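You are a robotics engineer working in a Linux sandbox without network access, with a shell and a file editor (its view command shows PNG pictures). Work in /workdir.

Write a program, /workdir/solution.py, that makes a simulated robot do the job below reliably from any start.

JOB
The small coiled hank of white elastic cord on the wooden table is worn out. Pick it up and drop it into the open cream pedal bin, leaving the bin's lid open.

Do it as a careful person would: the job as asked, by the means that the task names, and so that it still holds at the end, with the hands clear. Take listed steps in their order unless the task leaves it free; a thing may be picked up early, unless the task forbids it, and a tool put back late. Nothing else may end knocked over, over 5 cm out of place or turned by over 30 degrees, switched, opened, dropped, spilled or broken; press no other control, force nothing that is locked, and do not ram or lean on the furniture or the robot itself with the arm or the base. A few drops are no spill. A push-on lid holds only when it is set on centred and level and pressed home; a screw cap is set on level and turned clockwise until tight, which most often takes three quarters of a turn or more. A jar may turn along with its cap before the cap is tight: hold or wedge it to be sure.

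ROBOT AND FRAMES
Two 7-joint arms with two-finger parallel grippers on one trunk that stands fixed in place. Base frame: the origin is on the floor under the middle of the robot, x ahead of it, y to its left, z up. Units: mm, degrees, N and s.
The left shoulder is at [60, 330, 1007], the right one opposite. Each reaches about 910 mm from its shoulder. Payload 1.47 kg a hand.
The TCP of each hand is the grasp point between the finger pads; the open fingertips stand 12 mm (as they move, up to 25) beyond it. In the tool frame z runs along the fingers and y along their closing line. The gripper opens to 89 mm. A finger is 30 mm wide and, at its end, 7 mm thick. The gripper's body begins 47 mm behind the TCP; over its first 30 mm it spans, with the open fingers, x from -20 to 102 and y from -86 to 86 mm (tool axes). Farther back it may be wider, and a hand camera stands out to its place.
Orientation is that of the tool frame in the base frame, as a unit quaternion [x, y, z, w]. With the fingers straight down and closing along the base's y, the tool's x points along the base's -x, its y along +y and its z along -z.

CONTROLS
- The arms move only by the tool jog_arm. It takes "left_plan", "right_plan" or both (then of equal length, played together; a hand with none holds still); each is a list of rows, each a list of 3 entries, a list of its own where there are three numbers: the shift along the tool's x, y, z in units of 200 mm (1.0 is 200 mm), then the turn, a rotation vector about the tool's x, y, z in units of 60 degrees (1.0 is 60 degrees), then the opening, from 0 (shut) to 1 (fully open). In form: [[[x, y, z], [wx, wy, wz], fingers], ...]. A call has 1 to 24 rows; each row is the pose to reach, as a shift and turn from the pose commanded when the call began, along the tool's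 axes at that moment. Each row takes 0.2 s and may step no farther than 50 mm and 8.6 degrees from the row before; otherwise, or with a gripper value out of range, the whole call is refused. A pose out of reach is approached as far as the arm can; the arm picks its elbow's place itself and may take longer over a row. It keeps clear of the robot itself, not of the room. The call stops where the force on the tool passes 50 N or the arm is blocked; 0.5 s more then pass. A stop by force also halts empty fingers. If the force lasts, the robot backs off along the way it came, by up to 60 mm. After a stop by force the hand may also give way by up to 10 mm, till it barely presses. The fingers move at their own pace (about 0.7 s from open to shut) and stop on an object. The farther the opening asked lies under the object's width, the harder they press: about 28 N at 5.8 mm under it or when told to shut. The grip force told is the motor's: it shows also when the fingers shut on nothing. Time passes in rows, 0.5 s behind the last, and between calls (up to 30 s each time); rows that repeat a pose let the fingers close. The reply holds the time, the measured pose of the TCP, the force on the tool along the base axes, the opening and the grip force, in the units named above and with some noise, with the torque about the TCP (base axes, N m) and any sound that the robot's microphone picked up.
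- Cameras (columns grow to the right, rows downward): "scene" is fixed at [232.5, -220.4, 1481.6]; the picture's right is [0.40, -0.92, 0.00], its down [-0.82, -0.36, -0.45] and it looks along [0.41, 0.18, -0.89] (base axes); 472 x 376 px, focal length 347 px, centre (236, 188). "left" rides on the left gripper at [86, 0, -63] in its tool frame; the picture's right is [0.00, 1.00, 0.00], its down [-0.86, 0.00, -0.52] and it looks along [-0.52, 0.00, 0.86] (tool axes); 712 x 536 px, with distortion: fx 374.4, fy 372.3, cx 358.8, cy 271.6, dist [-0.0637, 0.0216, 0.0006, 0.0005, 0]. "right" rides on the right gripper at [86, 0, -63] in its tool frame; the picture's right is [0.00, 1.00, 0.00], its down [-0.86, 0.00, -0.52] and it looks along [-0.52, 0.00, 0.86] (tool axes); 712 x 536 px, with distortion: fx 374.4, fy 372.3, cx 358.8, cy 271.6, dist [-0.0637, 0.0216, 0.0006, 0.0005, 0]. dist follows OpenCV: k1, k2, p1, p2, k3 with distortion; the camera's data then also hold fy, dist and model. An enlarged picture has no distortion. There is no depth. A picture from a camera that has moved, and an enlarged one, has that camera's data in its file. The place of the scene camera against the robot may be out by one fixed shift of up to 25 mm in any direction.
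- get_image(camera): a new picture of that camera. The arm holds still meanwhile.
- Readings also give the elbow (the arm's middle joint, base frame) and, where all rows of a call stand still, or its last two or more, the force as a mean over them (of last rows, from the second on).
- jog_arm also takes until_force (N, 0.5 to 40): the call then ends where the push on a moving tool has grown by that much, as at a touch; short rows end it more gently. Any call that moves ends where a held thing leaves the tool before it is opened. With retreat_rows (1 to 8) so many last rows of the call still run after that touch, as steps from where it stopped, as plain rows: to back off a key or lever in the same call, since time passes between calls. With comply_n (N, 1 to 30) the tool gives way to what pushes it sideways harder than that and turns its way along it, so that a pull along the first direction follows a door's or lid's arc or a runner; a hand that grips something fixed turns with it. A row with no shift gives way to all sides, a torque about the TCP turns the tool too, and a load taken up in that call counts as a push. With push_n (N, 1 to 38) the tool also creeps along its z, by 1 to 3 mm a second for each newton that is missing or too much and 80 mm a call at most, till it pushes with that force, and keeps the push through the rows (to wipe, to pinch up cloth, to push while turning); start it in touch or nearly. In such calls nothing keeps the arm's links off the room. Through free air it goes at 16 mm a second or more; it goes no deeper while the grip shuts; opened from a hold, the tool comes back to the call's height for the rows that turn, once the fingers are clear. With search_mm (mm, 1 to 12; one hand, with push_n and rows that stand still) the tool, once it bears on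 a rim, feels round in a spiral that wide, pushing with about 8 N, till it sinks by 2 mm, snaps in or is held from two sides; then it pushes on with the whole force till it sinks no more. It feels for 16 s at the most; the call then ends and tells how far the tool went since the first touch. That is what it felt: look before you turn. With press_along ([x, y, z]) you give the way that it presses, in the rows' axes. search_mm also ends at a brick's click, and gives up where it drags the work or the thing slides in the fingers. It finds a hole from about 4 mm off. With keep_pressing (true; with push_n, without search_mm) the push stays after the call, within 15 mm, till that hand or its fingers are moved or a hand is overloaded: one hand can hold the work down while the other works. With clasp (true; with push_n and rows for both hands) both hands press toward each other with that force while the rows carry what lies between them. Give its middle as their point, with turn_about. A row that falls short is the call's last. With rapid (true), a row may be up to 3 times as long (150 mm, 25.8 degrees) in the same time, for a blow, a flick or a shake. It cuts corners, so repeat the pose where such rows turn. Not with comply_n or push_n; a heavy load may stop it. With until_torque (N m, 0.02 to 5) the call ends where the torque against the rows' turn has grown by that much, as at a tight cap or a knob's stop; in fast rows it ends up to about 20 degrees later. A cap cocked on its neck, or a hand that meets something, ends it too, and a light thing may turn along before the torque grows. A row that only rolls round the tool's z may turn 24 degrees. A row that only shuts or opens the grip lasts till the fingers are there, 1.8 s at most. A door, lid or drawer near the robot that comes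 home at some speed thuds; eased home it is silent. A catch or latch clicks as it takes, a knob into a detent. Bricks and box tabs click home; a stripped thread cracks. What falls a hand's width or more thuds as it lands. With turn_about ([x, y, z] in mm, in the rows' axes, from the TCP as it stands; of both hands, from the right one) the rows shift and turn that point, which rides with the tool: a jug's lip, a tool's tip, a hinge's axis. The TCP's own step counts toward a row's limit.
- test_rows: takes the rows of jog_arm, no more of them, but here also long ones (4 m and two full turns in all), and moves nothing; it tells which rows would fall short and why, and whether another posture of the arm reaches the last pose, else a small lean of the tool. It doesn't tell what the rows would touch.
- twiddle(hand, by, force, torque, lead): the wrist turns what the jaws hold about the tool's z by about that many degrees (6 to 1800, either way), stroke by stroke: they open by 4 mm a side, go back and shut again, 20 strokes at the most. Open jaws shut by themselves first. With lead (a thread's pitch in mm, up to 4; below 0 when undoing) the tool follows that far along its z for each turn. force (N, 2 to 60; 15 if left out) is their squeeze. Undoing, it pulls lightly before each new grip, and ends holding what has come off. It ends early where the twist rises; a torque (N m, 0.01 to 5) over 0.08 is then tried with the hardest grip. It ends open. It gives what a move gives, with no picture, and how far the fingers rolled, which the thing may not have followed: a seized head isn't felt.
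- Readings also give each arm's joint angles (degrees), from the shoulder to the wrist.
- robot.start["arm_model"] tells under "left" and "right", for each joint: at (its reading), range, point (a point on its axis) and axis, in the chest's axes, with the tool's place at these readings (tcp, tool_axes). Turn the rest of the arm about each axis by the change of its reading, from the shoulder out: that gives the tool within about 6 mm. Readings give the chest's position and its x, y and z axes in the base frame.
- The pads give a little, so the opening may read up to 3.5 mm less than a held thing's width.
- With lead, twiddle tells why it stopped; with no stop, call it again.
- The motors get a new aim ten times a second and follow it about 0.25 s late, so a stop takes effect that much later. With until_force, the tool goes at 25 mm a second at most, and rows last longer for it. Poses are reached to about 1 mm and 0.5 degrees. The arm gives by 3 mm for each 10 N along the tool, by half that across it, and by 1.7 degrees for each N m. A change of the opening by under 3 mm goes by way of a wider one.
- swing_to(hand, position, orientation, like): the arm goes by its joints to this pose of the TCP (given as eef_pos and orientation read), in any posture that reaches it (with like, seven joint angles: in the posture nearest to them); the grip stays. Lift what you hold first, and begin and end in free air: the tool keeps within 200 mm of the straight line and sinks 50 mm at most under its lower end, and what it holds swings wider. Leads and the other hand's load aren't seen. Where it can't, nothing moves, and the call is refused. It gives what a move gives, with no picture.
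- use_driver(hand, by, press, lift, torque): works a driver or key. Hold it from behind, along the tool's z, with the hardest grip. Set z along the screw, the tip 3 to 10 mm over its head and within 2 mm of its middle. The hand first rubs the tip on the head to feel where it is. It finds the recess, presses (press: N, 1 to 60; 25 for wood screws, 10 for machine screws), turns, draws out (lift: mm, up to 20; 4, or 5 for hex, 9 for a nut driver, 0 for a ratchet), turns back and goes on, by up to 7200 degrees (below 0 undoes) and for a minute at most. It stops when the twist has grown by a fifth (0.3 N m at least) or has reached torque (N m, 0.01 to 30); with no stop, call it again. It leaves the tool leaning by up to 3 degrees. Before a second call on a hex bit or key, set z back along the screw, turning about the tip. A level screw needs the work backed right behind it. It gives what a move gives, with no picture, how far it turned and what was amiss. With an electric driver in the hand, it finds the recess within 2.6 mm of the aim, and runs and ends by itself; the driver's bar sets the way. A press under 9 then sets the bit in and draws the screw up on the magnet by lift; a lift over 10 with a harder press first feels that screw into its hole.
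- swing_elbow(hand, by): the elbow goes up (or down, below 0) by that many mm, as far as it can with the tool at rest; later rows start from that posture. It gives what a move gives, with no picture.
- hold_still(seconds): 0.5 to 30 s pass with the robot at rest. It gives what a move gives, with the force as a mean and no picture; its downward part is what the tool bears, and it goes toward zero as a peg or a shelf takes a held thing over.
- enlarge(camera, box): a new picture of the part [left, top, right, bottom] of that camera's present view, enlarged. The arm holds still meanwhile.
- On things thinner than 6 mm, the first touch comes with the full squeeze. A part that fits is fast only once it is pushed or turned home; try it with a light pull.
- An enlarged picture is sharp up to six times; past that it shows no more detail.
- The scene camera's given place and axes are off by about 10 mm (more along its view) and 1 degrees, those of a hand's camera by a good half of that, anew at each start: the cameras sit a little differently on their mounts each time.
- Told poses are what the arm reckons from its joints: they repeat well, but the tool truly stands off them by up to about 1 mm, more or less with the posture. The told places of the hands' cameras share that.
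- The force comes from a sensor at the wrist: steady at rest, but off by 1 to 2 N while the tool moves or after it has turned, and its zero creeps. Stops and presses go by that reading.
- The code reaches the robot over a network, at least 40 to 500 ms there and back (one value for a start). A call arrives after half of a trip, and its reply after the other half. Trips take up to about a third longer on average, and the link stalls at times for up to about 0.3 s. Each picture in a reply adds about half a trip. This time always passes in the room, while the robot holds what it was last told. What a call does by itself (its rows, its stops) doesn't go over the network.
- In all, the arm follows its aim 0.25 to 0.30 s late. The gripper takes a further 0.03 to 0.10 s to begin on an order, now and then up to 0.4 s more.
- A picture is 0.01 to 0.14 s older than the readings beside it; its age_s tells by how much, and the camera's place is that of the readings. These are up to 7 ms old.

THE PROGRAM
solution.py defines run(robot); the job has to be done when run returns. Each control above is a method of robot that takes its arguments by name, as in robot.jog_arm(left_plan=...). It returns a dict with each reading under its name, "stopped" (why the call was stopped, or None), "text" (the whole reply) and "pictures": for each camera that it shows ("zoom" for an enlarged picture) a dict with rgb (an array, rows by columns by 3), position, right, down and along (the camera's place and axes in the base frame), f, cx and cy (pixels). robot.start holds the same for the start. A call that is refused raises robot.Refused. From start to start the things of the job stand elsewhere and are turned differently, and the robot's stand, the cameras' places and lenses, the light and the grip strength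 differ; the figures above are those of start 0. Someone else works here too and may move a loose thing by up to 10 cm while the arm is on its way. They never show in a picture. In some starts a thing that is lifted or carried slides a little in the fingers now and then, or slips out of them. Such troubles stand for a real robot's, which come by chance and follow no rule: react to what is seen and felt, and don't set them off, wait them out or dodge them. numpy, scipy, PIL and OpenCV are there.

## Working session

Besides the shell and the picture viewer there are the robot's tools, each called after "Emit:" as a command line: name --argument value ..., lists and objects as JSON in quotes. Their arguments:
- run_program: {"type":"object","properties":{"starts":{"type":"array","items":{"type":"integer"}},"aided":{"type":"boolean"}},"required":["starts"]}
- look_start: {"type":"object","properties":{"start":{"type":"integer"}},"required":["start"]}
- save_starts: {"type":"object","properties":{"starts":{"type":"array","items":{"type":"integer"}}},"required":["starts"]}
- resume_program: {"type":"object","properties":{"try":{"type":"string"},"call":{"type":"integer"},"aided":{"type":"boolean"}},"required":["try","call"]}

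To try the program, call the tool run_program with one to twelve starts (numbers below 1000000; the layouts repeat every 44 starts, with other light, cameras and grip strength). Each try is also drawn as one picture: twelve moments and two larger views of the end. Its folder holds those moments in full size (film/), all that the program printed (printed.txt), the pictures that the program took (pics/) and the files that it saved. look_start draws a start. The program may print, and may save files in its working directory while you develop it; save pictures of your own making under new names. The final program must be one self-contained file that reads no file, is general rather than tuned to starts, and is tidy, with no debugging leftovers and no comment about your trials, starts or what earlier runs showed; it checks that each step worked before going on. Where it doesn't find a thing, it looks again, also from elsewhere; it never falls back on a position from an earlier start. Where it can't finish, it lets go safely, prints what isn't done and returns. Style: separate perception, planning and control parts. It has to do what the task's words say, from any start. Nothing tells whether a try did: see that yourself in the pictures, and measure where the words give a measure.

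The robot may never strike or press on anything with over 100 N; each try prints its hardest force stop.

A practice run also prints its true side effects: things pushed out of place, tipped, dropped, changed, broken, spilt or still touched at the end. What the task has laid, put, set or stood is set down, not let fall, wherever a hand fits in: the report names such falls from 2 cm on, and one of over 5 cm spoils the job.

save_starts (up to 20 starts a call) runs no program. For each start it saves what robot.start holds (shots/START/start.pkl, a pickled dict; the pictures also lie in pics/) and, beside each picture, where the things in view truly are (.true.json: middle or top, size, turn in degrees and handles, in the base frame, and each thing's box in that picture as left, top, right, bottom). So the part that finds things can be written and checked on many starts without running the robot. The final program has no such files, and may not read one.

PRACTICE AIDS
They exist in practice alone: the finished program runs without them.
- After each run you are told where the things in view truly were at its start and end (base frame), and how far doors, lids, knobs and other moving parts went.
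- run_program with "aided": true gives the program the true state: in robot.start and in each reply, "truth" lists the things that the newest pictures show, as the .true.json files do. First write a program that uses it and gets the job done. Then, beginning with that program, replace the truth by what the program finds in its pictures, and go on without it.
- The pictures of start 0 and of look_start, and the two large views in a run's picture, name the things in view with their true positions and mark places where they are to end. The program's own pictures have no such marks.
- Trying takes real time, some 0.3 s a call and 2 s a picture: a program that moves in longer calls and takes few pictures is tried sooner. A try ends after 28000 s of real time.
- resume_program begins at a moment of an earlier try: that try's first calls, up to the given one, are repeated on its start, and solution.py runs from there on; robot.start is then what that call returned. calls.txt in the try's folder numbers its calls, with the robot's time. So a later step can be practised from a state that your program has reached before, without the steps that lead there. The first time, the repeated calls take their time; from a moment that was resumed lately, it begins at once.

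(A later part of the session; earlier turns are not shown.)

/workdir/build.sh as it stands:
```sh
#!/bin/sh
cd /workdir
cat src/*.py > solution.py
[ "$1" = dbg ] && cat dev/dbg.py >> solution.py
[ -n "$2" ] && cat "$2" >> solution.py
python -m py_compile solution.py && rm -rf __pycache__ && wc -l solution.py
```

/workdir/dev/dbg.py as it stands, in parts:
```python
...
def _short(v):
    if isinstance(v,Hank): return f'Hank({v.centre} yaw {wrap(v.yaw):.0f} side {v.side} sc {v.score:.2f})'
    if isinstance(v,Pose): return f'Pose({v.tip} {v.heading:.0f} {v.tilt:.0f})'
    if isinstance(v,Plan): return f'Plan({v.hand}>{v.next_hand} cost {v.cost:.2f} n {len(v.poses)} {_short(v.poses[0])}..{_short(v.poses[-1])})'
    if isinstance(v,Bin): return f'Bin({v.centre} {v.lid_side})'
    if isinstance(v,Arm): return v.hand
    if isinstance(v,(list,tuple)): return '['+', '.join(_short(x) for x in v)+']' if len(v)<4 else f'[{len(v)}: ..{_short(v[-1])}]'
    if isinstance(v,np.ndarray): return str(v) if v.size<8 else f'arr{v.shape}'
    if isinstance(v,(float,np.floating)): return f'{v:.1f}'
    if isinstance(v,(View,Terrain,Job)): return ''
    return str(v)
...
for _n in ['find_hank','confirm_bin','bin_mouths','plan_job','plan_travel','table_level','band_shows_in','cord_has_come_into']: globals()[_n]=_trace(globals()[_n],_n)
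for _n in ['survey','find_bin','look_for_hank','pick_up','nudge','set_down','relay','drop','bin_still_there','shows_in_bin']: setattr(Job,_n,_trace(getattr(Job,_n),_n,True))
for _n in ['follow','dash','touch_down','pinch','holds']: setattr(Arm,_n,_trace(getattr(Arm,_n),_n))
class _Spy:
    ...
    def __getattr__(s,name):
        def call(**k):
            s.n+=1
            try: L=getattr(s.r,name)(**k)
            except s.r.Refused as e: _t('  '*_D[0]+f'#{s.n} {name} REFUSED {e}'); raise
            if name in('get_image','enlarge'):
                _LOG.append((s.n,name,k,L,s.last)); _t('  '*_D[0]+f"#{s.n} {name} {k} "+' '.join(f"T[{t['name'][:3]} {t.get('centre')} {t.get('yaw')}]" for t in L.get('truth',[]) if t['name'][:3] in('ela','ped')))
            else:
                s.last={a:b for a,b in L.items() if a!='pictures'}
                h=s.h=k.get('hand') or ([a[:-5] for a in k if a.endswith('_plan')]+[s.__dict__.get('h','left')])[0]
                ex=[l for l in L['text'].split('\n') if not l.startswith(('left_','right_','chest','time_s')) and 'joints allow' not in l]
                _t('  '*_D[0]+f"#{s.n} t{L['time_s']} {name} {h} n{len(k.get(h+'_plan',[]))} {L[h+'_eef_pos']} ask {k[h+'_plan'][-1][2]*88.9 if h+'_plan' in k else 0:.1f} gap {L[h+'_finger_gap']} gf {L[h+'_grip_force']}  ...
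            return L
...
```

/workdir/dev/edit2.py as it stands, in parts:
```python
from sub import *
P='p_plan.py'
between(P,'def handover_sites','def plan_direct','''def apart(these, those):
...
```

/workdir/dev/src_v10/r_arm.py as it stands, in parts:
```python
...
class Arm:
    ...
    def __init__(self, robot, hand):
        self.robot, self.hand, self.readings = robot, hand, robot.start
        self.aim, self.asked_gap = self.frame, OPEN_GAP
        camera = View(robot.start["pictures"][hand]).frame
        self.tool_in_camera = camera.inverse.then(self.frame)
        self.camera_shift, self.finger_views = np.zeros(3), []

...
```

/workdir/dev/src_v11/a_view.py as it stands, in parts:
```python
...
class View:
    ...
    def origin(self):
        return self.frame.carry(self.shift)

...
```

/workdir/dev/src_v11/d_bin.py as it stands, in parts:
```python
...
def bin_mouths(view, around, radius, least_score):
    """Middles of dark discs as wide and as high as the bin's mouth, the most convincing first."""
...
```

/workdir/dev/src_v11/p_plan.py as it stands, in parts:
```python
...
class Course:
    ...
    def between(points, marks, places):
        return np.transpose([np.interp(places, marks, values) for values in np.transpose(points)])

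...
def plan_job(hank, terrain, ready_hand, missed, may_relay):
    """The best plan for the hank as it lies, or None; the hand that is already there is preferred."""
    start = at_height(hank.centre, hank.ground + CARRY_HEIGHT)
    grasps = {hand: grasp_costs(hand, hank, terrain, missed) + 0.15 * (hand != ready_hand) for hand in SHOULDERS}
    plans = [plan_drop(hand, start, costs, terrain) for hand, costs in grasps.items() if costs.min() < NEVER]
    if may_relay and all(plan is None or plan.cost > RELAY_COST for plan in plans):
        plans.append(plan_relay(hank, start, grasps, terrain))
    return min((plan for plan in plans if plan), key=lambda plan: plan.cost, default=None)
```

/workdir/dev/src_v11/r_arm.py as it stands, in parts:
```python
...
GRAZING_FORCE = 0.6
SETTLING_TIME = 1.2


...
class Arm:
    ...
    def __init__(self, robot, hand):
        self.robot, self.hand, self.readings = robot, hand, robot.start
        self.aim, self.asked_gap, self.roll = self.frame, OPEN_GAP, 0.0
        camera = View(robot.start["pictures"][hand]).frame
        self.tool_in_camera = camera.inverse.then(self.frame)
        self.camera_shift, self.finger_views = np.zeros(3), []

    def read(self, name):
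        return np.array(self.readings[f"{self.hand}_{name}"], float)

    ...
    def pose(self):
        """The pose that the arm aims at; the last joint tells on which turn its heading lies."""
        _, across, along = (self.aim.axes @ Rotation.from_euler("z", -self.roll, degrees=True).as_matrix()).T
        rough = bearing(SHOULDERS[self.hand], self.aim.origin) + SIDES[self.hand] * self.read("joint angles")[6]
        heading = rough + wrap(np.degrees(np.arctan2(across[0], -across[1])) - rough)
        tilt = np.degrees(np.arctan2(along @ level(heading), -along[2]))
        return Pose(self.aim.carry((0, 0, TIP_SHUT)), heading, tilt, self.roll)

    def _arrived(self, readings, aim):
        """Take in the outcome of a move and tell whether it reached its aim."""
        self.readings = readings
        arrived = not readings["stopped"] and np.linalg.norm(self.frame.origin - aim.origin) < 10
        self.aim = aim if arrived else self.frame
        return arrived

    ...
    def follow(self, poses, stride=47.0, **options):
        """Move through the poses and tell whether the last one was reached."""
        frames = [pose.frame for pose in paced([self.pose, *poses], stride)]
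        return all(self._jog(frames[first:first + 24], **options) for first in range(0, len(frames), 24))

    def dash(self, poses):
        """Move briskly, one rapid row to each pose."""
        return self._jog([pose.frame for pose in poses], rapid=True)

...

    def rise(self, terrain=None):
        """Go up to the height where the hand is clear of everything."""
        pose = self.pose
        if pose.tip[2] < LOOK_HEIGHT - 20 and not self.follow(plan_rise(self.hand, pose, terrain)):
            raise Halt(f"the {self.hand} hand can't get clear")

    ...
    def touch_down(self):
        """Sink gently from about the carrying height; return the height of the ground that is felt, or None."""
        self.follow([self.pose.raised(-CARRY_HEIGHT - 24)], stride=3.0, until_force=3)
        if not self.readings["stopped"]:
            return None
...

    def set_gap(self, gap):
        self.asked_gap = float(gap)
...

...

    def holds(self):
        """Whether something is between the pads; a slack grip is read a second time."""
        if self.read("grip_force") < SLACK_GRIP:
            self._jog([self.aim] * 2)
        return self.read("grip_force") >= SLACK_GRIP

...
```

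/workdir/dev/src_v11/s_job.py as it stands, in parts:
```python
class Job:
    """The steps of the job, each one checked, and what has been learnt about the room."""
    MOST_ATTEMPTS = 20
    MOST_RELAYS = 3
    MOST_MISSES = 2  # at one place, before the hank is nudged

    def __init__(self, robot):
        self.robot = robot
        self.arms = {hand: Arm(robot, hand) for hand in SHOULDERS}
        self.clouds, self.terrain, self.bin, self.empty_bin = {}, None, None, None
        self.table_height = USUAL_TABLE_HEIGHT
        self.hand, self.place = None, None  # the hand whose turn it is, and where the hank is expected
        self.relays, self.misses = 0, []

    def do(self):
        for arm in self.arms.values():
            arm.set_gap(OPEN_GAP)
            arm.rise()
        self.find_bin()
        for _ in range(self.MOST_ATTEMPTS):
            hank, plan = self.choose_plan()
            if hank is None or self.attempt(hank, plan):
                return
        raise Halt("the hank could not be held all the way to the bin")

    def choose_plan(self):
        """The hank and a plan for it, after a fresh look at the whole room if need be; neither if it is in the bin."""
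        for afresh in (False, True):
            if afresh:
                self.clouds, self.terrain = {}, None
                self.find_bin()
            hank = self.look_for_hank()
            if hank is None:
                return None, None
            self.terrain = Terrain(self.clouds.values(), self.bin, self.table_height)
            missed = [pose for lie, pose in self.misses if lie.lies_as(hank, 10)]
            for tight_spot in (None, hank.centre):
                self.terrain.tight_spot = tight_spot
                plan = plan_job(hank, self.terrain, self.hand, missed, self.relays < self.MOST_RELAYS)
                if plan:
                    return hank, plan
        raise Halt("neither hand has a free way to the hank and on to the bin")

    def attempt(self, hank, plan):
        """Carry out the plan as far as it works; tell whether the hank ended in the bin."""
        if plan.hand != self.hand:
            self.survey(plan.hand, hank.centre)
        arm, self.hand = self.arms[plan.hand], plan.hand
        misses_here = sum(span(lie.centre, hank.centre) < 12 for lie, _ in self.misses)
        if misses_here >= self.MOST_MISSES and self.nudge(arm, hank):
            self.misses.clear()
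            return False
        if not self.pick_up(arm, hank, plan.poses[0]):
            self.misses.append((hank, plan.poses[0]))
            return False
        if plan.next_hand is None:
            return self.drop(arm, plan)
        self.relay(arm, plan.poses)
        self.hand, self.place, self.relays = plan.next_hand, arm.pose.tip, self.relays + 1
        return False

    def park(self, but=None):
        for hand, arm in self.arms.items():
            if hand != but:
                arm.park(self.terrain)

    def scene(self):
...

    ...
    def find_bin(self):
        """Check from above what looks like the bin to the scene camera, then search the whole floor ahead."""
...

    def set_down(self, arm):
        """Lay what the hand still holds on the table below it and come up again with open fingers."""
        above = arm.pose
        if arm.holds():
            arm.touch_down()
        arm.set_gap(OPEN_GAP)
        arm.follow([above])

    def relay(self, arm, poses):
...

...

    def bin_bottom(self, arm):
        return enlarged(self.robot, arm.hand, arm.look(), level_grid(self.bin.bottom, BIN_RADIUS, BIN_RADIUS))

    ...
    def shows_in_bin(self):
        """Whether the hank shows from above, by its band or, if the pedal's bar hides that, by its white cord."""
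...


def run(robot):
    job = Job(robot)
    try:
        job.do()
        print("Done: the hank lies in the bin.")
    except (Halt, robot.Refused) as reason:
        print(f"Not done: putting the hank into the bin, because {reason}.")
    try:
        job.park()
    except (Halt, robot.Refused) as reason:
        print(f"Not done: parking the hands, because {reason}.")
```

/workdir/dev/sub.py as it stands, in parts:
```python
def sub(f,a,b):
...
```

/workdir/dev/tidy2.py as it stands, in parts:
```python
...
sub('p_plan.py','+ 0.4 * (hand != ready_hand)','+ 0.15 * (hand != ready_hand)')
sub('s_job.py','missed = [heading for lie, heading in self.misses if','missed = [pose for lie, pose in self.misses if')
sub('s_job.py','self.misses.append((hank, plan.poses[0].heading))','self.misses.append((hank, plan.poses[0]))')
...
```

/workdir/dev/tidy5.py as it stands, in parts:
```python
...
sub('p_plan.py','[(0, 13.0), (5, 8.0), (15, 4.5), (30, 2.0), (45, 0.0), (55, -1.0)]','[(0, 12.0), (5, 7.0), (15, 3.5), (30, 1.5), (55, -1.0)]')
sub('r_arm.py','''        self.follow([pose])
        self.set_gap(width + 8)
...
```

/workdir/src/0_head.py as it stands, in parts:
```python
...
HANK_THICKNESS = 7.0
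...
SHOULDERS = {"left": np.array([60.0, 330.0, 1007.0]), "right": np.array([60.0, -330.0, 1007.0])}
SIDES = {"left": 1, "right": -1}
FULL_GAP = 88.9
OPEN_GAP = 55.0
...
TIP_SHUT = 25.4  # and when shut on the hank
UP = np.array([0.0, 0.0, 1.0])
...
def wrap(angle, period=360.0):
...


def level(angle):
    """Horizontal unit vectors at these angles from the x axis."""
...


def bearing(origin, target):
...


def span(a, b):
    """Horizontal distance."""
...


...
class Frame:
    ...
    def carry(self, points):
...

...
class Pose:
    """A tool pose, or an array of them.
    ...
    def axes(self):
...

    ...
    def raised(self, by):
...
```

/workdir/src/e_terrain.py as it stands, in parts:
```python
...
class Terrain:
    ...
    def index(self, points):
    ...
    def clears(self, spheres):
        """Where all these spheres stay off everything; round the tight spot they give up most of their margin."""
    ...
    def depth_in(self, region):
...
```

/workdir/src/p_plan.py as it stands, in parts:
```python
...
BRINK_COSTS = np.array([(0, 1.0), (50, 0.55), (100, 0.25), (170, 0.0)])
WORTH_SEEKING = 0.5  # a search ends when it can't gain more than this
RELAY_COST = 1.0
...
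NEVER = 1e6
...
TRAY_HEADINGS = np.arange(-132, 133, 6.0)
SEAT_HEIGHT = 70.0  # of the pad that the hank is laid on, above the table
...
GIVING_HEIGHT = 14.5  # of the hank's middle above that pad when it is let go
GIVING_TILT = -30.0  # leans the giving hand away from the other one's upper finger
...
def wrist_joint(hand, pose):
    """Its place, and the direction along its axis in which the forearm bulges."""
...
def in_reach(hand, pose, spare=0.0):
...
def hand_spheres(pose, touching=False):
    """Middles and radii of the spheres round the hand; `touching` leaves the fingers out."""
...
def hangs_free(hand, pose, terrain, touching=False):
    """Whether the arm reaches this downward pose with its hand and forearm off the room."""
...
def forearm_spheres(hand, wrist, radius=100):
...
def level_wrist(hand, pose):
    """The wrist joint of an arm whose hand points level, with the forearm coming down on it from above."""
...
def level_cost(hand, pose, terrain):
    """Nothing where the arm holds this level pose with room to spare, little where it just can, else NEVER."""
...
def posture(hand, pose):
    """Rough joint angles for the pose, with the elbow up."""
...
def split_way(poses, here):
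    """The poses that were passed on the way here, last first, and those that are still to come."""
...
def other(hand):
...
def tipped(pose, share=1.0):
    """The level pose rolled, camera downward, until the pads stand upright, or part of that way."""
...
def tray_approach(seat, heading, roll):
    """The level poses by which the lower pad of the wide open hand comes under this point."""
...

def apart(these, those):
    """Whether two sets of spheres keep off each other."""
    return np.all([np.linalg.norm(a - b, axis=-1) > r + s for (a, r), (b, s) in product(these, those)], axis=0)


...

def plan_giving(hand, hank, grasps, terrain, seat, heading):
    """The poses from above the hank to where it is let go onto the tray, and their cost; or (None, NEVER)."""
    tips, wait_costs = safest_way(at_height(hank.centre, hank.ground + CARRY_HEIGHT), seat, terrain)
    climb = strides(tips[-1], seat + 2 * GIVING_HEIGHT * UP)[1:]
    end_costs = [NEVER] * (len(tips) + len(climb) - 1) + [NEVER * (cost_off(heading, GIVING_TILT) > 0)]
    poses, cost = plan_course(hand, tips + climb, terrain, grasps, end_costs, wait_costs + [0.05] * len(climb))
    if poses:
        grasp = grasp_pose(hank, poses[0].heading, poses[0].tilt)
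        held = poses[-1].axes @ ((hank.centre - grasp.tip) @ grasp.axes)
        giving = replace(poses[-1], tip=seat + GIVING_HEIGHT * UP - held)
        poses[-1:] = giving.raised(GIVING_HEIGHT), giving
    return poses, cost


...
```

```bash
cd /workdir/dev && cat > edit3.py <<'E'
from sub import *
P='p_plan.py'
between(P,'def apart','def plan_giving','''def gap_between(these, those):
    """The least distance between two sets of spheres."""
    return np.min([np.linalg.norm(a - b, axis=-1) - r - s for (a, r), (b, s) in product(these, those)], axis=0)


def handover_sites(taker, hank, terrain):
    """For each way of holding the tray, the best point for it: cost, point and approach.

    It lies near the hank and well on the table, where both arms are clear of the room and of each other.
    """
    giver, margin = other(taker), terrain.depth_in(terrain.table)
    places = terrain.cells[::2, ::2][terrain.table[::2, ::2]] + SEAT_HEIGHT * UP
    for heading, roll in product(TRAY_HEADINGS, (90.0, -90.0)):
        upright, giving = (Pose(places + GIVING_HEIGHT * UP, heading, tilt) for tilt in (0.0, GIVING_TILT))
        usable = in_reach(giver, upright) & in_reach(giver, giving, spare=8) & hangs_free(giver, giving, terrain)
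        if not usable.any():
            continue
        seats, giving_arm = places[usable], forearm_spheres(giver, wrist_joint(giver, giving)[0][usable])
        costs = span(seats, hank.centre) / 900 + np.interp(margin[terrain.index(seats)], *BRINK_COSTS.T)
        troubles = []
        for pose in tray_approach(seats, heading, roll):
            gap = gap_between(giving_arm, hand_spheres(pose) + forearm_spheres(taker, level_wrist(taker, pose)))
            crowded = np.interp(gap, (-21, -20, 40), (NEVER, 0.6, 0))  # the spheres have a margin of their own
            grazing = ~terrain.clears([(pose.frame.carry((0, 0, -50)), 90)])  # round the wide open fingers
            troubles.append(level_cost(taker, pose, terrain) + crowded + grazing)
        costs += np.max(troubles, axis=0)
        if costs.min() < NEVER / 2:
            seat = seats[costs.argmin()]
            yield costs.min(), seat, tray_approach(seat, heading, roll)


''')
sub(P,'''            crowded = np.interp(gap, (-21, -20, 40), (NEVER, 0.6, 0))  # the spheres have a margin of their own
''','''            crowded = np.where(gap > -20, (40 - gap).clip(0) / 100, NEVER)  # the spheres have a margin of their own
''')
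sub(P,'costs.min() < NEVER / 2','costs.min() < NEVER')
sub(P,'''WORTH_SEEKING = 0.5''','''WORTH_SEEKING = 0.4''')

R='r_arm.py'
sub(R,'self.aim, self.asked_gap, self.roll = self.frame, OPEN_GAP, 0.0','self.aim, self.asked_gap = self.frame, OPEN_GAP')
between(R,'''        """The pose that the arm aims at;''','    def _arrived','''        """The pose that the arm aims at; for a hand that points down, the last joint tells the turn of its heading."""
        (upward, across, along), tip = self.aim.axes.T, self.aim.carry((0, 0, TIP_SHUT))
        rough = bearing(SHOULDERS[self.hand], self.aim.origin)
        if along[2] > -0.2:
            roll = np.degrees(np.arctan2(-across[2], upward[2]))
            return Pose(tip, rough + wrap(bearing(0, along) - rough), np.degrees(np.arccos(-along[2])), roll)
        rough += SIDES[self.hand] * self.read("joint angles")[6]
        heading = rough + wrap(bearing(0, across) + 90 - rough)
        return Pose(tip, heading, np.degrees(np.arctan2(along @ level(heading), -along[2])))

''')
between(R,'    def dash','    def rise','''    def go_on(self, poses, **options):
        """Move through those of the poses that are still to come."""
        return self.follow(split_way(poses, self.pose)[1], **options)

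    def go_back(self, poses):
        """Move back through those of the poses that were passed."""
        return self.follow(split_way(poses, self.pose)[0])

    def swing(self, pose):
        """Go through free air to the pose, in an elbow-up posture; small changes can also be made row by row."""
        frame = pose.frame
        try:
            readings = self.robot.swing_to(hand=self.hand, position=frame.origin.tolist(),
                                           orientation=Rotation.from_matrix(frame.axes).as_quat().tolist(),
                                           like=posture(self.hand, pose).tolist())
        except self.robot.Refused:
            return not pose.roll and self.follow([pose])
        return self._arrived(readings, frame)

''')
sub(R,'''    def holds(self):''','''    def let_go(self):
        """Open the fingers; a level hand first rolls, so that what lies on its lower pad falls."""
        if self.pose.roll and self.holds():
            self.follow([tipped(self.pose)])
        self.set_gap(OPEN_GAP)

    def set_down(self):
        """Leave what the hand still holds on the table below it; it ends where it was, with open fingers."""
        above = self.pose
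        if self.holds() and not above.roll:
            self.touch_down()
        self.let_go()
        self.follow([above])

    def holds(self):''')
sub(R,'''SETTLING_TIME = 1.2
''','''FLAT_GRIP_GAP = HANK_THICKNESS / 2  # asked of pads that hold the hank by its flat sides
SETTLING_TIME = 1.2
''')
J='s_job.py'
sub(J,'    MOST_RELAYS = 3\n','')
sub(J,'self.relays, self.misses = 0, []','self.relays, self.setbacks, self.misses = 0, 0, []')
sub(J,'''            if afresh:
''','''            if afresh or self.bin is None:
''')
sub(J,'''        self.find_bin()
        for _ in range(self.MOST_ATTEMPTS):''','''        for _ in range(self.MOST_ATTEMPTS):''')
sub(J,'missed, self.relays < self.MOST_RELAYS)','missed, self.relays, self.setbacks)')
between(J,'        if plan.next_hand is None:','    def park(self, but','''        if plan.handover:
            taker = self.arms[plan.next_hand]
            return self.hand_over(arm, taker, plan) and self.deliver(taker, plan.handover.carry)
        if plan.next_hand is None:
            return self.deliver(arm, plan.poses)
        self.relay(arm, plan)
        return False

''')
between(J,'    def set_down','    def bin_bottom','''    def relay(self, arm, plan):
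        """Lay the hank where the next hand can take it."""
        if not arm.go_on(plan.poses):
            arm.go_back(plan.poses)
        arm.set_down()
        self.hand, self.place, self.relays = plan.next_hand, arm.pose.tip, self.relays + 1

    def hand_over(self, giver, taker, plan):
        """Lay the hank on the taker's lower pad, then grip it there by its flat sides; tell whether that holds."""
        giving, (entry, behind, tray) = plan.handover.giving, plan.handover.approach
        if not (giver.go_on(plan.poses) and giver.holds()):
            giver.go_back(plan.poses)
            giver.set_down()
            return False
        taker.set_gap(FULL_GAP)
        if taker.swing(entry) and taker.follow([behind, tray], stride=CAREFUL_STRIDE):
            giver.follow([giving])
            giver.set_gap(giver.read("finger_gap") + 10)
            giver.follow([replace(giving, tip=giving.tip - 20 * giving.axes[:, 2])])
            taker.follow([behind], stride=15.0)
            taker.set_gap(FLAT_GRIP_GAP)
            giver.follow([giver.pose.raised(110)])
            giver.set_gap(OPEN_GAP)
            giver.park(self.terrain)
            self.place = giving.tip
            if taker.holds():
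                return True
            taker.set_gap(OPEN_GAP)
        else:
            if taker.pose.roll:
                taker.go_back(plan.handover.approach)
            taker.set_gap(OPEN_GAP)
            taker.park()
            giver.go_back(plan.poses)
            giver.set_down()
        self.setbacks += 1
        return False

    def deliver(self, arm, poses):
        """Let the hank go low over the bin's mouth, or else put it back; tell whether it shows in the bin."""
        if self.bin_is_in_place():
            arm.go_on(poses, stride=CAREFUL_STRIDE)
        tip = arm.pose.tip
        if span(tip, poses[-1].tip) < 20 and tip[2] < poses[-1].tip[2] + 100:
            arm.let_go()
        kept = arm.holds()
        arm.go_back(poses)
        arm.set_down()
        if kept:
            self.bin, self.setbacks = None, self.setbacks + 1
        return not kept and self.shows_in_bin()

    def bin_is_in_place(self):
        """False if the scene camera shows the mouth well away from where it was."""
        mouths = bin_mouths(self.scene(), self.bin.centre, 150, 0.5)
        return not mouths or span(mouths[0], self.bin.centre) < 50

''')
sub(J,'''    def park(self, but=None):''','''    def finish(self):
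        for arm in self.arms.values():
            if arm.holds():
                arm.set_down()
        self.park()

    def park(self, but=None):''')
sub(J,'''        job.park()
    except''','''        job.finish()
    except''')
sub(R,'SETTLING_TIME = 1.2\n','CAREFUL_STRIDE = 30.0\nSETTLING_TIME = 1.2\n')
E
python edit3.py && python t68.py && python - <<'E'
import re
s=open('/workdir/dev/dbg.py').read()
s=s.replace("'nudge','set_down','relay','drop','bin_still_there','shows_in_bin']","'nudge','relay','hand_over','deliver','bin_is_in_place','shows_in_bin']").replace("['follow','dash','touch_down','pinch','holds']","['follow','swing','touch_down','pinch','holds','let_go','set_down']")
s=s.replace("{v.heading:.0f} {v.tilt:.0f})'","{v.heading:.0f} {v.tilt:.0f}'+(f' r{v.roll:.0f})' if v.roll else ')')")
s=s.replace("..{_short(v.poses[-1])})'","..{_short(v.poses[-1])})'+(f' TRAY {_short(v.handover.carry[0])} END {_short(v.handover.carry[-1])}' if v.handover else '')")
s=s.replace("el {np.round(L[h+'_elbow'])} ","el {np.round(L[h+'_elbow'])} q {np.round(L[h+'_joint angles']).astype(int)} ")
open('/workdir/dev/dbg.py','w').write(s)
E
```

```text
 0 hank [691.  75.] l>r c0.93 pick 90/0 n7 seat [721.  83.] b78 roll90 top 865 end z490 h72 a93 n21 2.2s off 0 roomy 0.0
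 1 hank [676. 310.] l>r c1.56 pick 24/35 n14 seat [621. 271.] b90 roll90 top 862 end z487 h36 a112 n30 2.8s off 0 roomy 0.0
 2 hank [629. -39.] l>r c0.80 pick 0/5 n14 seat [722.  87.] b78 roll90 top 862 end z487 h78 a82 n21 4.4s off 0 roomy 0.0
 3 hank [461. 634.] l>r c0.71 pick 126/10 n10 seat [542. 388.] b78 roll90 top 863 end z488 h78 a76 n23 1.2s off 0 roomy 0.0
 4 hank [766.  84.] l>r c1.18 pick -6/10 n14 seat [704.  67.] b66 roll-90 top 864 end z489 h66 a84 n20 5.2s off 0 roomy 0.0
 5 hank [820. 251.] l>r c1.07 pick -24/15 n16 seat [703. 108.] b66 roll90 top 862 end z537 h66 a102 n22 2.9s off 0 roomy 0.0
 6 hank [719. 150.] l>r c0.74 pick 90/0 n7 seat [721.  83.] b78 roll90 top 864 end z489 h42 a62 n21 0.8s off 0 roomy 0.0
 7 hank [786. 116.] l>r c2.81 pick -24/15 n17 seat [723. 147.] b72 roll90 top 861 end z486 h72 a84 n22 2.7s off 0 roomy 0.0
 8 hank [735. 211.] l>r c0.80 pick -12/0 n17 seat [721.  83.] b78 roll90 top 866 end z491 h48 a50 n18 1.5s off 0 roomy 0.0
 9 hank [745. 156.] l>r c1.06 pick -42/0 n19 seat [702. 102.] b66 roll90 top 865 end z490 h60 a77 n20 2.4s off 0 roomy 0.0
10 hank [741.  78.] l>r c2.40 pick 54/15 n16 seat [703.  28.] b72 roll90 top 866 end z491 h72 a72 n20 13.2s off 0 roomy 0.0
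11 hank [600. 325.] l>r c0.85 pick -18/0 n8 seat [620. 201.] b24 roll90 top 863 end z488 h-48 a-81 n25 3.4s off 0 roomy 0.0
12 hank [819. 288.] l>r c1.24 pick -36/15 n20 seat [721.  90.] b78 roll90 top 859 end z484 h78 a102 n22 1.2s off 0 roomy 0.0
13 hank [757.  62.] l>r c3.12 pick 48/25 n12 seat [569.   2.] b12 roll90 top 861 end z511 h-30 a-50 n20 18.9s off 0 roomy 0.0
14 hank [726.  26.] l>r c1.22 pick -72/10 n26 seat [723. 108.] b72 roll90 top 861 end z486 h66 a83 n20 5.9s off 0 roomy 0.4
15 hank [452. 269.] l>r c0.63 pick -24/0 n7 seat [461. 261.] b12 roll-90 top 864 end z489 h-36 a-49 n29 11.0s off 45 roomy 0.0
16 hank [905. 168.] l>r c2.58 pick -12/45 n16 seat [704.  51.] b72 roll90 top 865 end z490 h66 a89 n20 1.9s off 0 roomy 0.0
17 hank [902. 290.] l>r c2.46 pick -24/40 n17 seat [723. 131.] b72 roll90 top 859 end z484 h66 a102 n24 0.8s off 0 roomy 0.0
18 hank [792. 226.] l>r c1.79 pick -78/20 n26 seat [723. 128.] b72 roll90 top 865 end z490 h72 a41 n20 5.6s off 0 roomy 0.0
19 hank [794. 108.] l>r c1.92 pick -60/20 n21 seat [705. 187.] b60 roll90 top 857 end z532 h90 a98 n19 4.1s off 0 roomy 0.0
20 hank [737. 224.] l>r c1.32 pick 0/0 n14 seat [721. 103.] b78 roll90 top 860 end z535 h78 a88 n18 7.1s off 45 roomy 0.0
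21 hank [729. 349.] l>r c0.63 pick 102/0 n10 seat [721. 122.] b84 roll90 top 863 end z488 h66 a82 n22 1.1s off 0 roomy 0.0
22 hank [831. 257.] l>r c3.47 pick 54/35 n14 seat [722.  91.] b78 roll90 top 866 end z591 h66 a92 n20 8.4s off 0 roomy 0.0
23 hank [534. 264.] l>r c0.72 pick -54/0 n22 seat [540. 260.] b72 roll-90 top 861 end z486 h36 a60 n26 4.7s off 0 roomy 0.0
24 hank [720. 101.] l>r c1.18 pick 84/5 n8 seat [702.  27.] b72 roll90 top 863 end z488 h72 a110 n22 4.5s off 0 roomy 0.0
25 hank [828.  87.] l>r c3.25 pick 30/40 n15 seat [722.  91.] b78 roll90 top 861 end z486 h78 a53 n20 2.8s off 0 roomy 0.0
26 hank [596. 302.] l>r c0.40 pick 84/0 n7 seat [601. 303.] b72 roll90 top 863 end z488 h66 a95 n26 1.1s off 0 roomy 0.0
27 hank [763.  59.] l>r c1.62 pick -30/30 n19 seat [724. 111.] b72 roll90 top 860 end z485 h72 a77 n19 4.0s off 0 roomy 0.0
28 hank [783. 123.] l>r c1.56 pick -60/15 n21 seat [684. 148.] b60 roll90 top 858 end z483 h66 a33 n20 5.9s off 0 roomy 0.0
29 hank [744.   5.] l>r c1.70 pick -78/20 n26 seat [702.  50.] b72 roll90 top 863 end z488 h72 a100 n21 7.6s off 0 roomy 0.0
```

```bash
cd /workdir && ./build.sh dbg && awk 'length>120{print FILENAME": "FNR}' src/*.py
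```

```text
1498 solution.py
```

Emit:
run_program --starts '[176,187,191,193]' --aided true

```text
start 176: the program ran to its end; ended at 173 s after 104 calls; force stops 0; side effects: none; picture: runs/072_start176/film.png
truly, at the start (base frame, mm): elastic cord hank middle [692.0, 70.0, 753.0], turned -63.0 degrees; pedal bin middle [522.0, -218.0, 172.0], turned -109.0 degrees
truly, at the end (base frame, mm): elastic cord hank middle [547.0, -234.0, 26.0], turned 77.0 degrees; pedal bin middle [522.0, -218.0, 172.0], turned -109.0 degrees
truly, parts that move: pedal bin lid turns from 0 (shut) to 94 (open) degrees: 94 at the start, 94 to 94 on the way, 94 at the end; left craft cupboard door turns from 0 (shut) to 108 (open) degrees: 0 at the start, 0 to 0 on the way, 0 at the end
Done: the hank lies in the bin.

start 187: the program ran to its end; ended at 182 s after 98 calls; force stops 0; side effects: none; picture: runs/072_start187/film.png
truly, at the start (base frame, mm): elastic cord hank middle [600.0, 325.0, 753.0], turned 13.0 degrees; pedal bin middle [514.0, -362.0, 172.0], turned 134.0 degrees
truly, at the end (base frame, mm): elastic cord hank middle [521.0, -342.0, 26.0], turned -54.0 degrees; pedal bin middle [514.0, -362.0, 172.0], turned 134.0 degrees
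truly, parts that move: pedal bin lid turns from 0 (shut) to 94 (open) degrees: 94 at the start, 94 to 94 on the way, 94 at the end
Done: the hank lies in the bin.

start 191: the program ran to its end; ended at 443 s after 270 calls; force stops 0; side effects: elastic hank was dropped, not set down; picture: runs/072_start191/film.png
truly, at the start (base frame, mm): elastic cord hank middle [452.0, 266.0, 753.0], turned 1.0 degrees; pedal bin middle [531.0, -401.0, 172.0], turned 128.0 degrees; cotton square middle [675.0, 34.0, 763.0], its own corners [[571.0, 135.0, 764.0], [569.0, -58.0, 763.0], [766.0, -61.0, 763.0], [768.0, 133.0, 763.0]], 100% lying open; wool pressing mat middle [680.0, 38.0, 756.0], turned -90.0 degrees; die press lever middle [756.0, 330.0, 881.0], turned to -0.0 degrees (shut 0.0, open 36.0); stiff felt square middle [715.0, 225.0, 751.0], turned -96.0 degrees
truly, at the end (base frame, mm): elastic cord hank middle [564.0, -365.0, 27.0], turned -141.0 degrees; pedal bin middle [531.0, -401.0, 172.0], turned 128.0 degrees; tailor's chalk middle [611.0, 532.0, 753.0], turned -70.0 degrees
truly, parts that move: die press lever turns from 0 (shut) to 36 (open) degrees: -0 at the start, -0 to -0 on the way, -0 at the end; pedal bin lid turns from 0 (shut) to 94 (open) degrees: 94 at the start, 94 to 94 on the way, 94 at the end
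Done: the hank lies in the bin.

start 193: the program ran to its end; ended at 192 s after 100 calls; force stops 0; side effects: none; picture: runs/072_start193/film.png
truly, at the start (base frame, mm): elastic cord hank middle [906.0, 287.0, 753.0], turned -4.0 degrees; pedal bin middle [465.0, -297.0, 172.0], turned 87.0 degrees
truly, at the end (base frame, mm): elastic cord hank middle [393.0, -329.0, 27.0], turned 179.0 degrees; pedal bin middle [465.0, -297.0, 172.0], turned 87.0 degrees
truly, parts that move: pedal bin lid turns from 0 (shut) to 94 (open) degrees: 94 at the start, 94 to 94 on the way, 94 at the end; left craft cupboard door turns from 0 (shut) to 108 (open) degrees: 0 at the start, 0 to 0 on the way, 0 at the end; right craft cupboard door turns from 0 (shut) to 108 (open) degrees: 0 at the start, 0 to 0 on the way, 0 at the end
Done: the hank lies in the bin.
```

```bash
cd /workdir && grep -nE "plan_job|hand_over|deliver|pick_up|relay|stopped|REFUSED|let_go|set_down|shows_in_bin|bin_is_in|find_bin" runs/072_start191/trace.txt | cut -c1-330
```

```text
7:find_bin() ...
39:find_bin -> None
70:plan_job(Hank([446.2 269.7 752. ] yaw 2 side 1 sc 0.83), left, [], 0, 0) -> Plan(left>right cost 0.61 n 7 Pose([446.2 269.7 793.5] -24 0)..Pose([461.3 261.1 843.9] 12 -30)) TRAY Pose([490.4 266.5 862.5] 12 90 r-90) END Pose([ 552.5 -447.   437.5] -42 90 r-90)
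71:pick_up(left, Hank([446.2 269.7 752. ] yaw 2 side 1 sc 0.83), Pose([446.2 269.7 793.5] -24 0)) ...
80:      #42 t64.8 jog_arm left n24 [453.8, 268.2, 772.2] ask 55.0 gap 54.7 gf 0.1 F [-0.1, -0.2, 0.5] el [ 155.  308. 1288.] q [ 18   9  -8 144   3  27 -17] stopped in row 19 (left hand): the force on the tool changed by as muc 
109:pick_up -> True
110:hand_over(left, right, Plan(left>right cost 0.61 n 7 Pose([446.2 269.7 793.5] -24 0)..Pose([461.3 261.1 843.9] 12 -30)) TRAY Pose([490.4 266.5 862.5] 12 90 r-90) END Pose([ 552.5 -447.   437.5] -42 90 r-90)) ...
115:    #65 swing_to REFUSED it found no way there; nothing moved
121:        #68 t101.8 jog_arm left n24 [445.8, 269.2, 775.4] ask 22.8 gap 25.3 gf 7.4 F [0.0, 0.2, 0.6] el [ 147.  311. 1291.] q [ 17   7  -7 145   2  28 -16] stopped in row 17 (left hand): the force on the tool changed by as muc 
125:    let_go(left) -> None
128:  set_down(left) -> None
129:hand_over -> False
147:plan_job(Hank([437.4 273.7 753.4] yaw 0 side 1 sc 0.83), left, [], 0, 1) -> Plan(left>right cost 2.09 n 7 Pose([437.4 273.7 794.9] -30 0)..Pose([440.4 280.5 846. ] -12 -30)) TRAY Pose([470.4 273.5 863.9] -12 90 r-90) END Pose([ 530.  -408.   538.9] -24 90 r-90)
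148:pick_up(left, Hank([437.4 273.7 753.4] yaw 0 side 1 sc 0.83), Pose([437.4 273.7 794.9] -30 0)) ...
157:      #82 t132.8 jog_arm left n24 [444.0, 271.9, 772.2] ask 55.0 gap 54.7 gf 0.1 F [0.0, 0.3, 0.6] el [ 149.  316. 1291.] q [  9   7   0 146   0  27 -21] stopped in row 19 (left hand): the force on the tool changed by as muc 
193:pick_up -> True
194:hand_over(left, right, Plan(left>right cost 2.09 n 7 Pose([437.4 273.7 794.9] -30 0)..Pose([440.4 280.5 846. ] -12 -30)) TRAY Pose([470.4 273.5 863.9] -12 90 r-90) END Pose([ 530.  -408.   538.9] -24 90 r-90)) ...
199:    #110 swing_to REFUSED it found no way there; nothing moved
205:        #113 t175.6 jog_arm left n24 [437.2, 273.2, 775.3] ask 23.2 gap 25.6 gf 7.4 F [0.1, 0.1, -0.1] el [ 142.  318. 1293.] q [  8   6   0 147   1  27 -22] stopped in row 18 (left hand): the force on the tool changed by as muc 
209:    let_go(left) -> None
212:  set_down(left) -> None
213:hand_over -> False
231:plan_job(Hank([431.  276.3 754. ] yaw -4 side 1 sc 0.83), left, [], 0, 2) -> Plan(left>right cost 3.65 n 8 Pose([431.  276.3 795.5] -30 0)..Pose([461.3 261.1 845.2] 12 -30)) TRAY Pose([490.4 266.5 863.9] 12 90 r-90) END Pose([ 552.5 -447.   438.9] -42 90 r-90)
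232:pick_up(left, Hank([431.  276.3 754. ] yaw -4 side 1 sc 0.83), Pose([431.  276.3 795.5] -30 0)) ...
241:      #127 t210.3 jog_arm left n24 [437.8, 274.5, 772.0] ask 55.0 gap 55.0 gf 0.2 F [-0.1, 0.3, 0.6] el [ 144.  318. 1292.] q [  8   6   0 148   0  26 -21] stopped in row 20 (left hand): the force on the tool changed by as muc 
276:pick_up -> True
277:hand_over(left, right, Plan(left>right cost 3.65 n 8 Pose([431.  276.3 795.5] -30 0)..Pose([461.3 261.1 845.2] 12 -30)) TRAY Pose([490.4 266.5 863.9] 12 90 r-90) END Pose([ 552.5 -447.   438.9] -42 90 r-90)) ...
282:    #155 swing_to REFUSED it found no way there; nothing moved
288:        #158 t254.2 jog_arm left n24 [431.6, 275.3, 775.3] ask 22.9 gap 25.3 gf 8.3 F [-0.2, 0.0, 0.2] el [ 137.  319. 1294.] q [  8   5   1 148   0  27 -21] stopped in row 18 (left hand): the force on the tool changed by as muc 
292:    let_go(left) -> None
295:  set_down(left) -> None
296:hand_over -> False
314:plan_job(Hank([423.6 279.7 750.9] yaw -8 side 1 sc 0.83), left, [], 0, 3) -> Plan(right>None cost 3.84 n 29 Pose([423.6 279.7 792.4] 144 0)..Pose([ 530. -408.  380.] 114 -10))
327:pick_up(right, Hank([423.6 279.7 750.9] yaw -8 side 1 sc 0.83), Pose([423.6 279.7 792.4] 144 0)) ...
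336:      #179 t299.7 jog_arm right n24 [430.1, 277.2, 772.5] ask 55.0 gap 54.7 gf 0.1 F [0.2, -0.6, 0.8] el [ 219.  -88. 1077.] q [ 55  66   8  46  -8  68 -82] stopped in row 19 (right hand): the force on the tool changed by as mu 
364:pick_up -> True
365:deliver(right, [29: ..Pose([ 530. -408.  380.] 114 -10)]) ...
366:  bin_is_in_place() ...
369:  bin_is_in_place -> True
370:    #200 t327.0 jog_arm right n24 [438.4, 45.9, 816.6] ask 23.7 gap 22.7 gf 0.0 F [1.4, -1.9, -0.5] el [ 176. -200. 1248.] q [ 49  26  -1 108 -12  51 -58] stopped in row 14 (right hand): the held thing left the tool; the comm 
379:    let_go(right) -> None
382:  set_down(right) -> None
383:  shows_in_bin() ...
402:  shows_in_bin -> False
403:deliver -> False
430:plan_job(Hank([419.9 139.6 755.6] yaw -16 side 1 sc 0.81), right, [], 0, 3) -> Plan(right>None cost 3.72 n 25 Pose([419.9 139.6 797.1] 132 0)..Pose([ 530. -408.  380.] 114 -10))
431:pick_up(right, Hank([419.9 139.6 755.6] yaw -16 side 1 sc 0.81), Pose([419.9 139.6 797.1] 132 0)) ...
440:      #232 t388.6 jog_arm right n24 [417.7, 139.3, 772.5] ask 55.0 gap 54.7 gf 0.0 F [-0.2, -0.1, 0.5] el [ 185. -150. 1209.] q [ 56  37  -4  98   3  44 -82] stopped in row 20 (right hand): the force on the tool changed by as mu 
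467:pick_up -> True
468:deliver(right, [25: ..Pose([ 530. -408.  380.] 114 -10)]) ...
469:  bin_is_in_place() ...
472:  bin_is_in_place -> True
473:    #252 t417.1 jog_arm right n24 [507.0, -291.7, 821.6] ask 23.2 gap 22.7 gf 0.1 F [0.1, -1.5, -0.3] el [ 149. -298. 1289.] q [ 34   9 -26 135 -10  35 -97] stopped in row 23 (right hand): the held thing left the tool; the comm ['heard: thud']
482:    let_go(right) -> None
485:  set_down(right) -> None
486:  shows_in_bin() ...
504:  shows_in_bin -> True
505:deliver -> True
```

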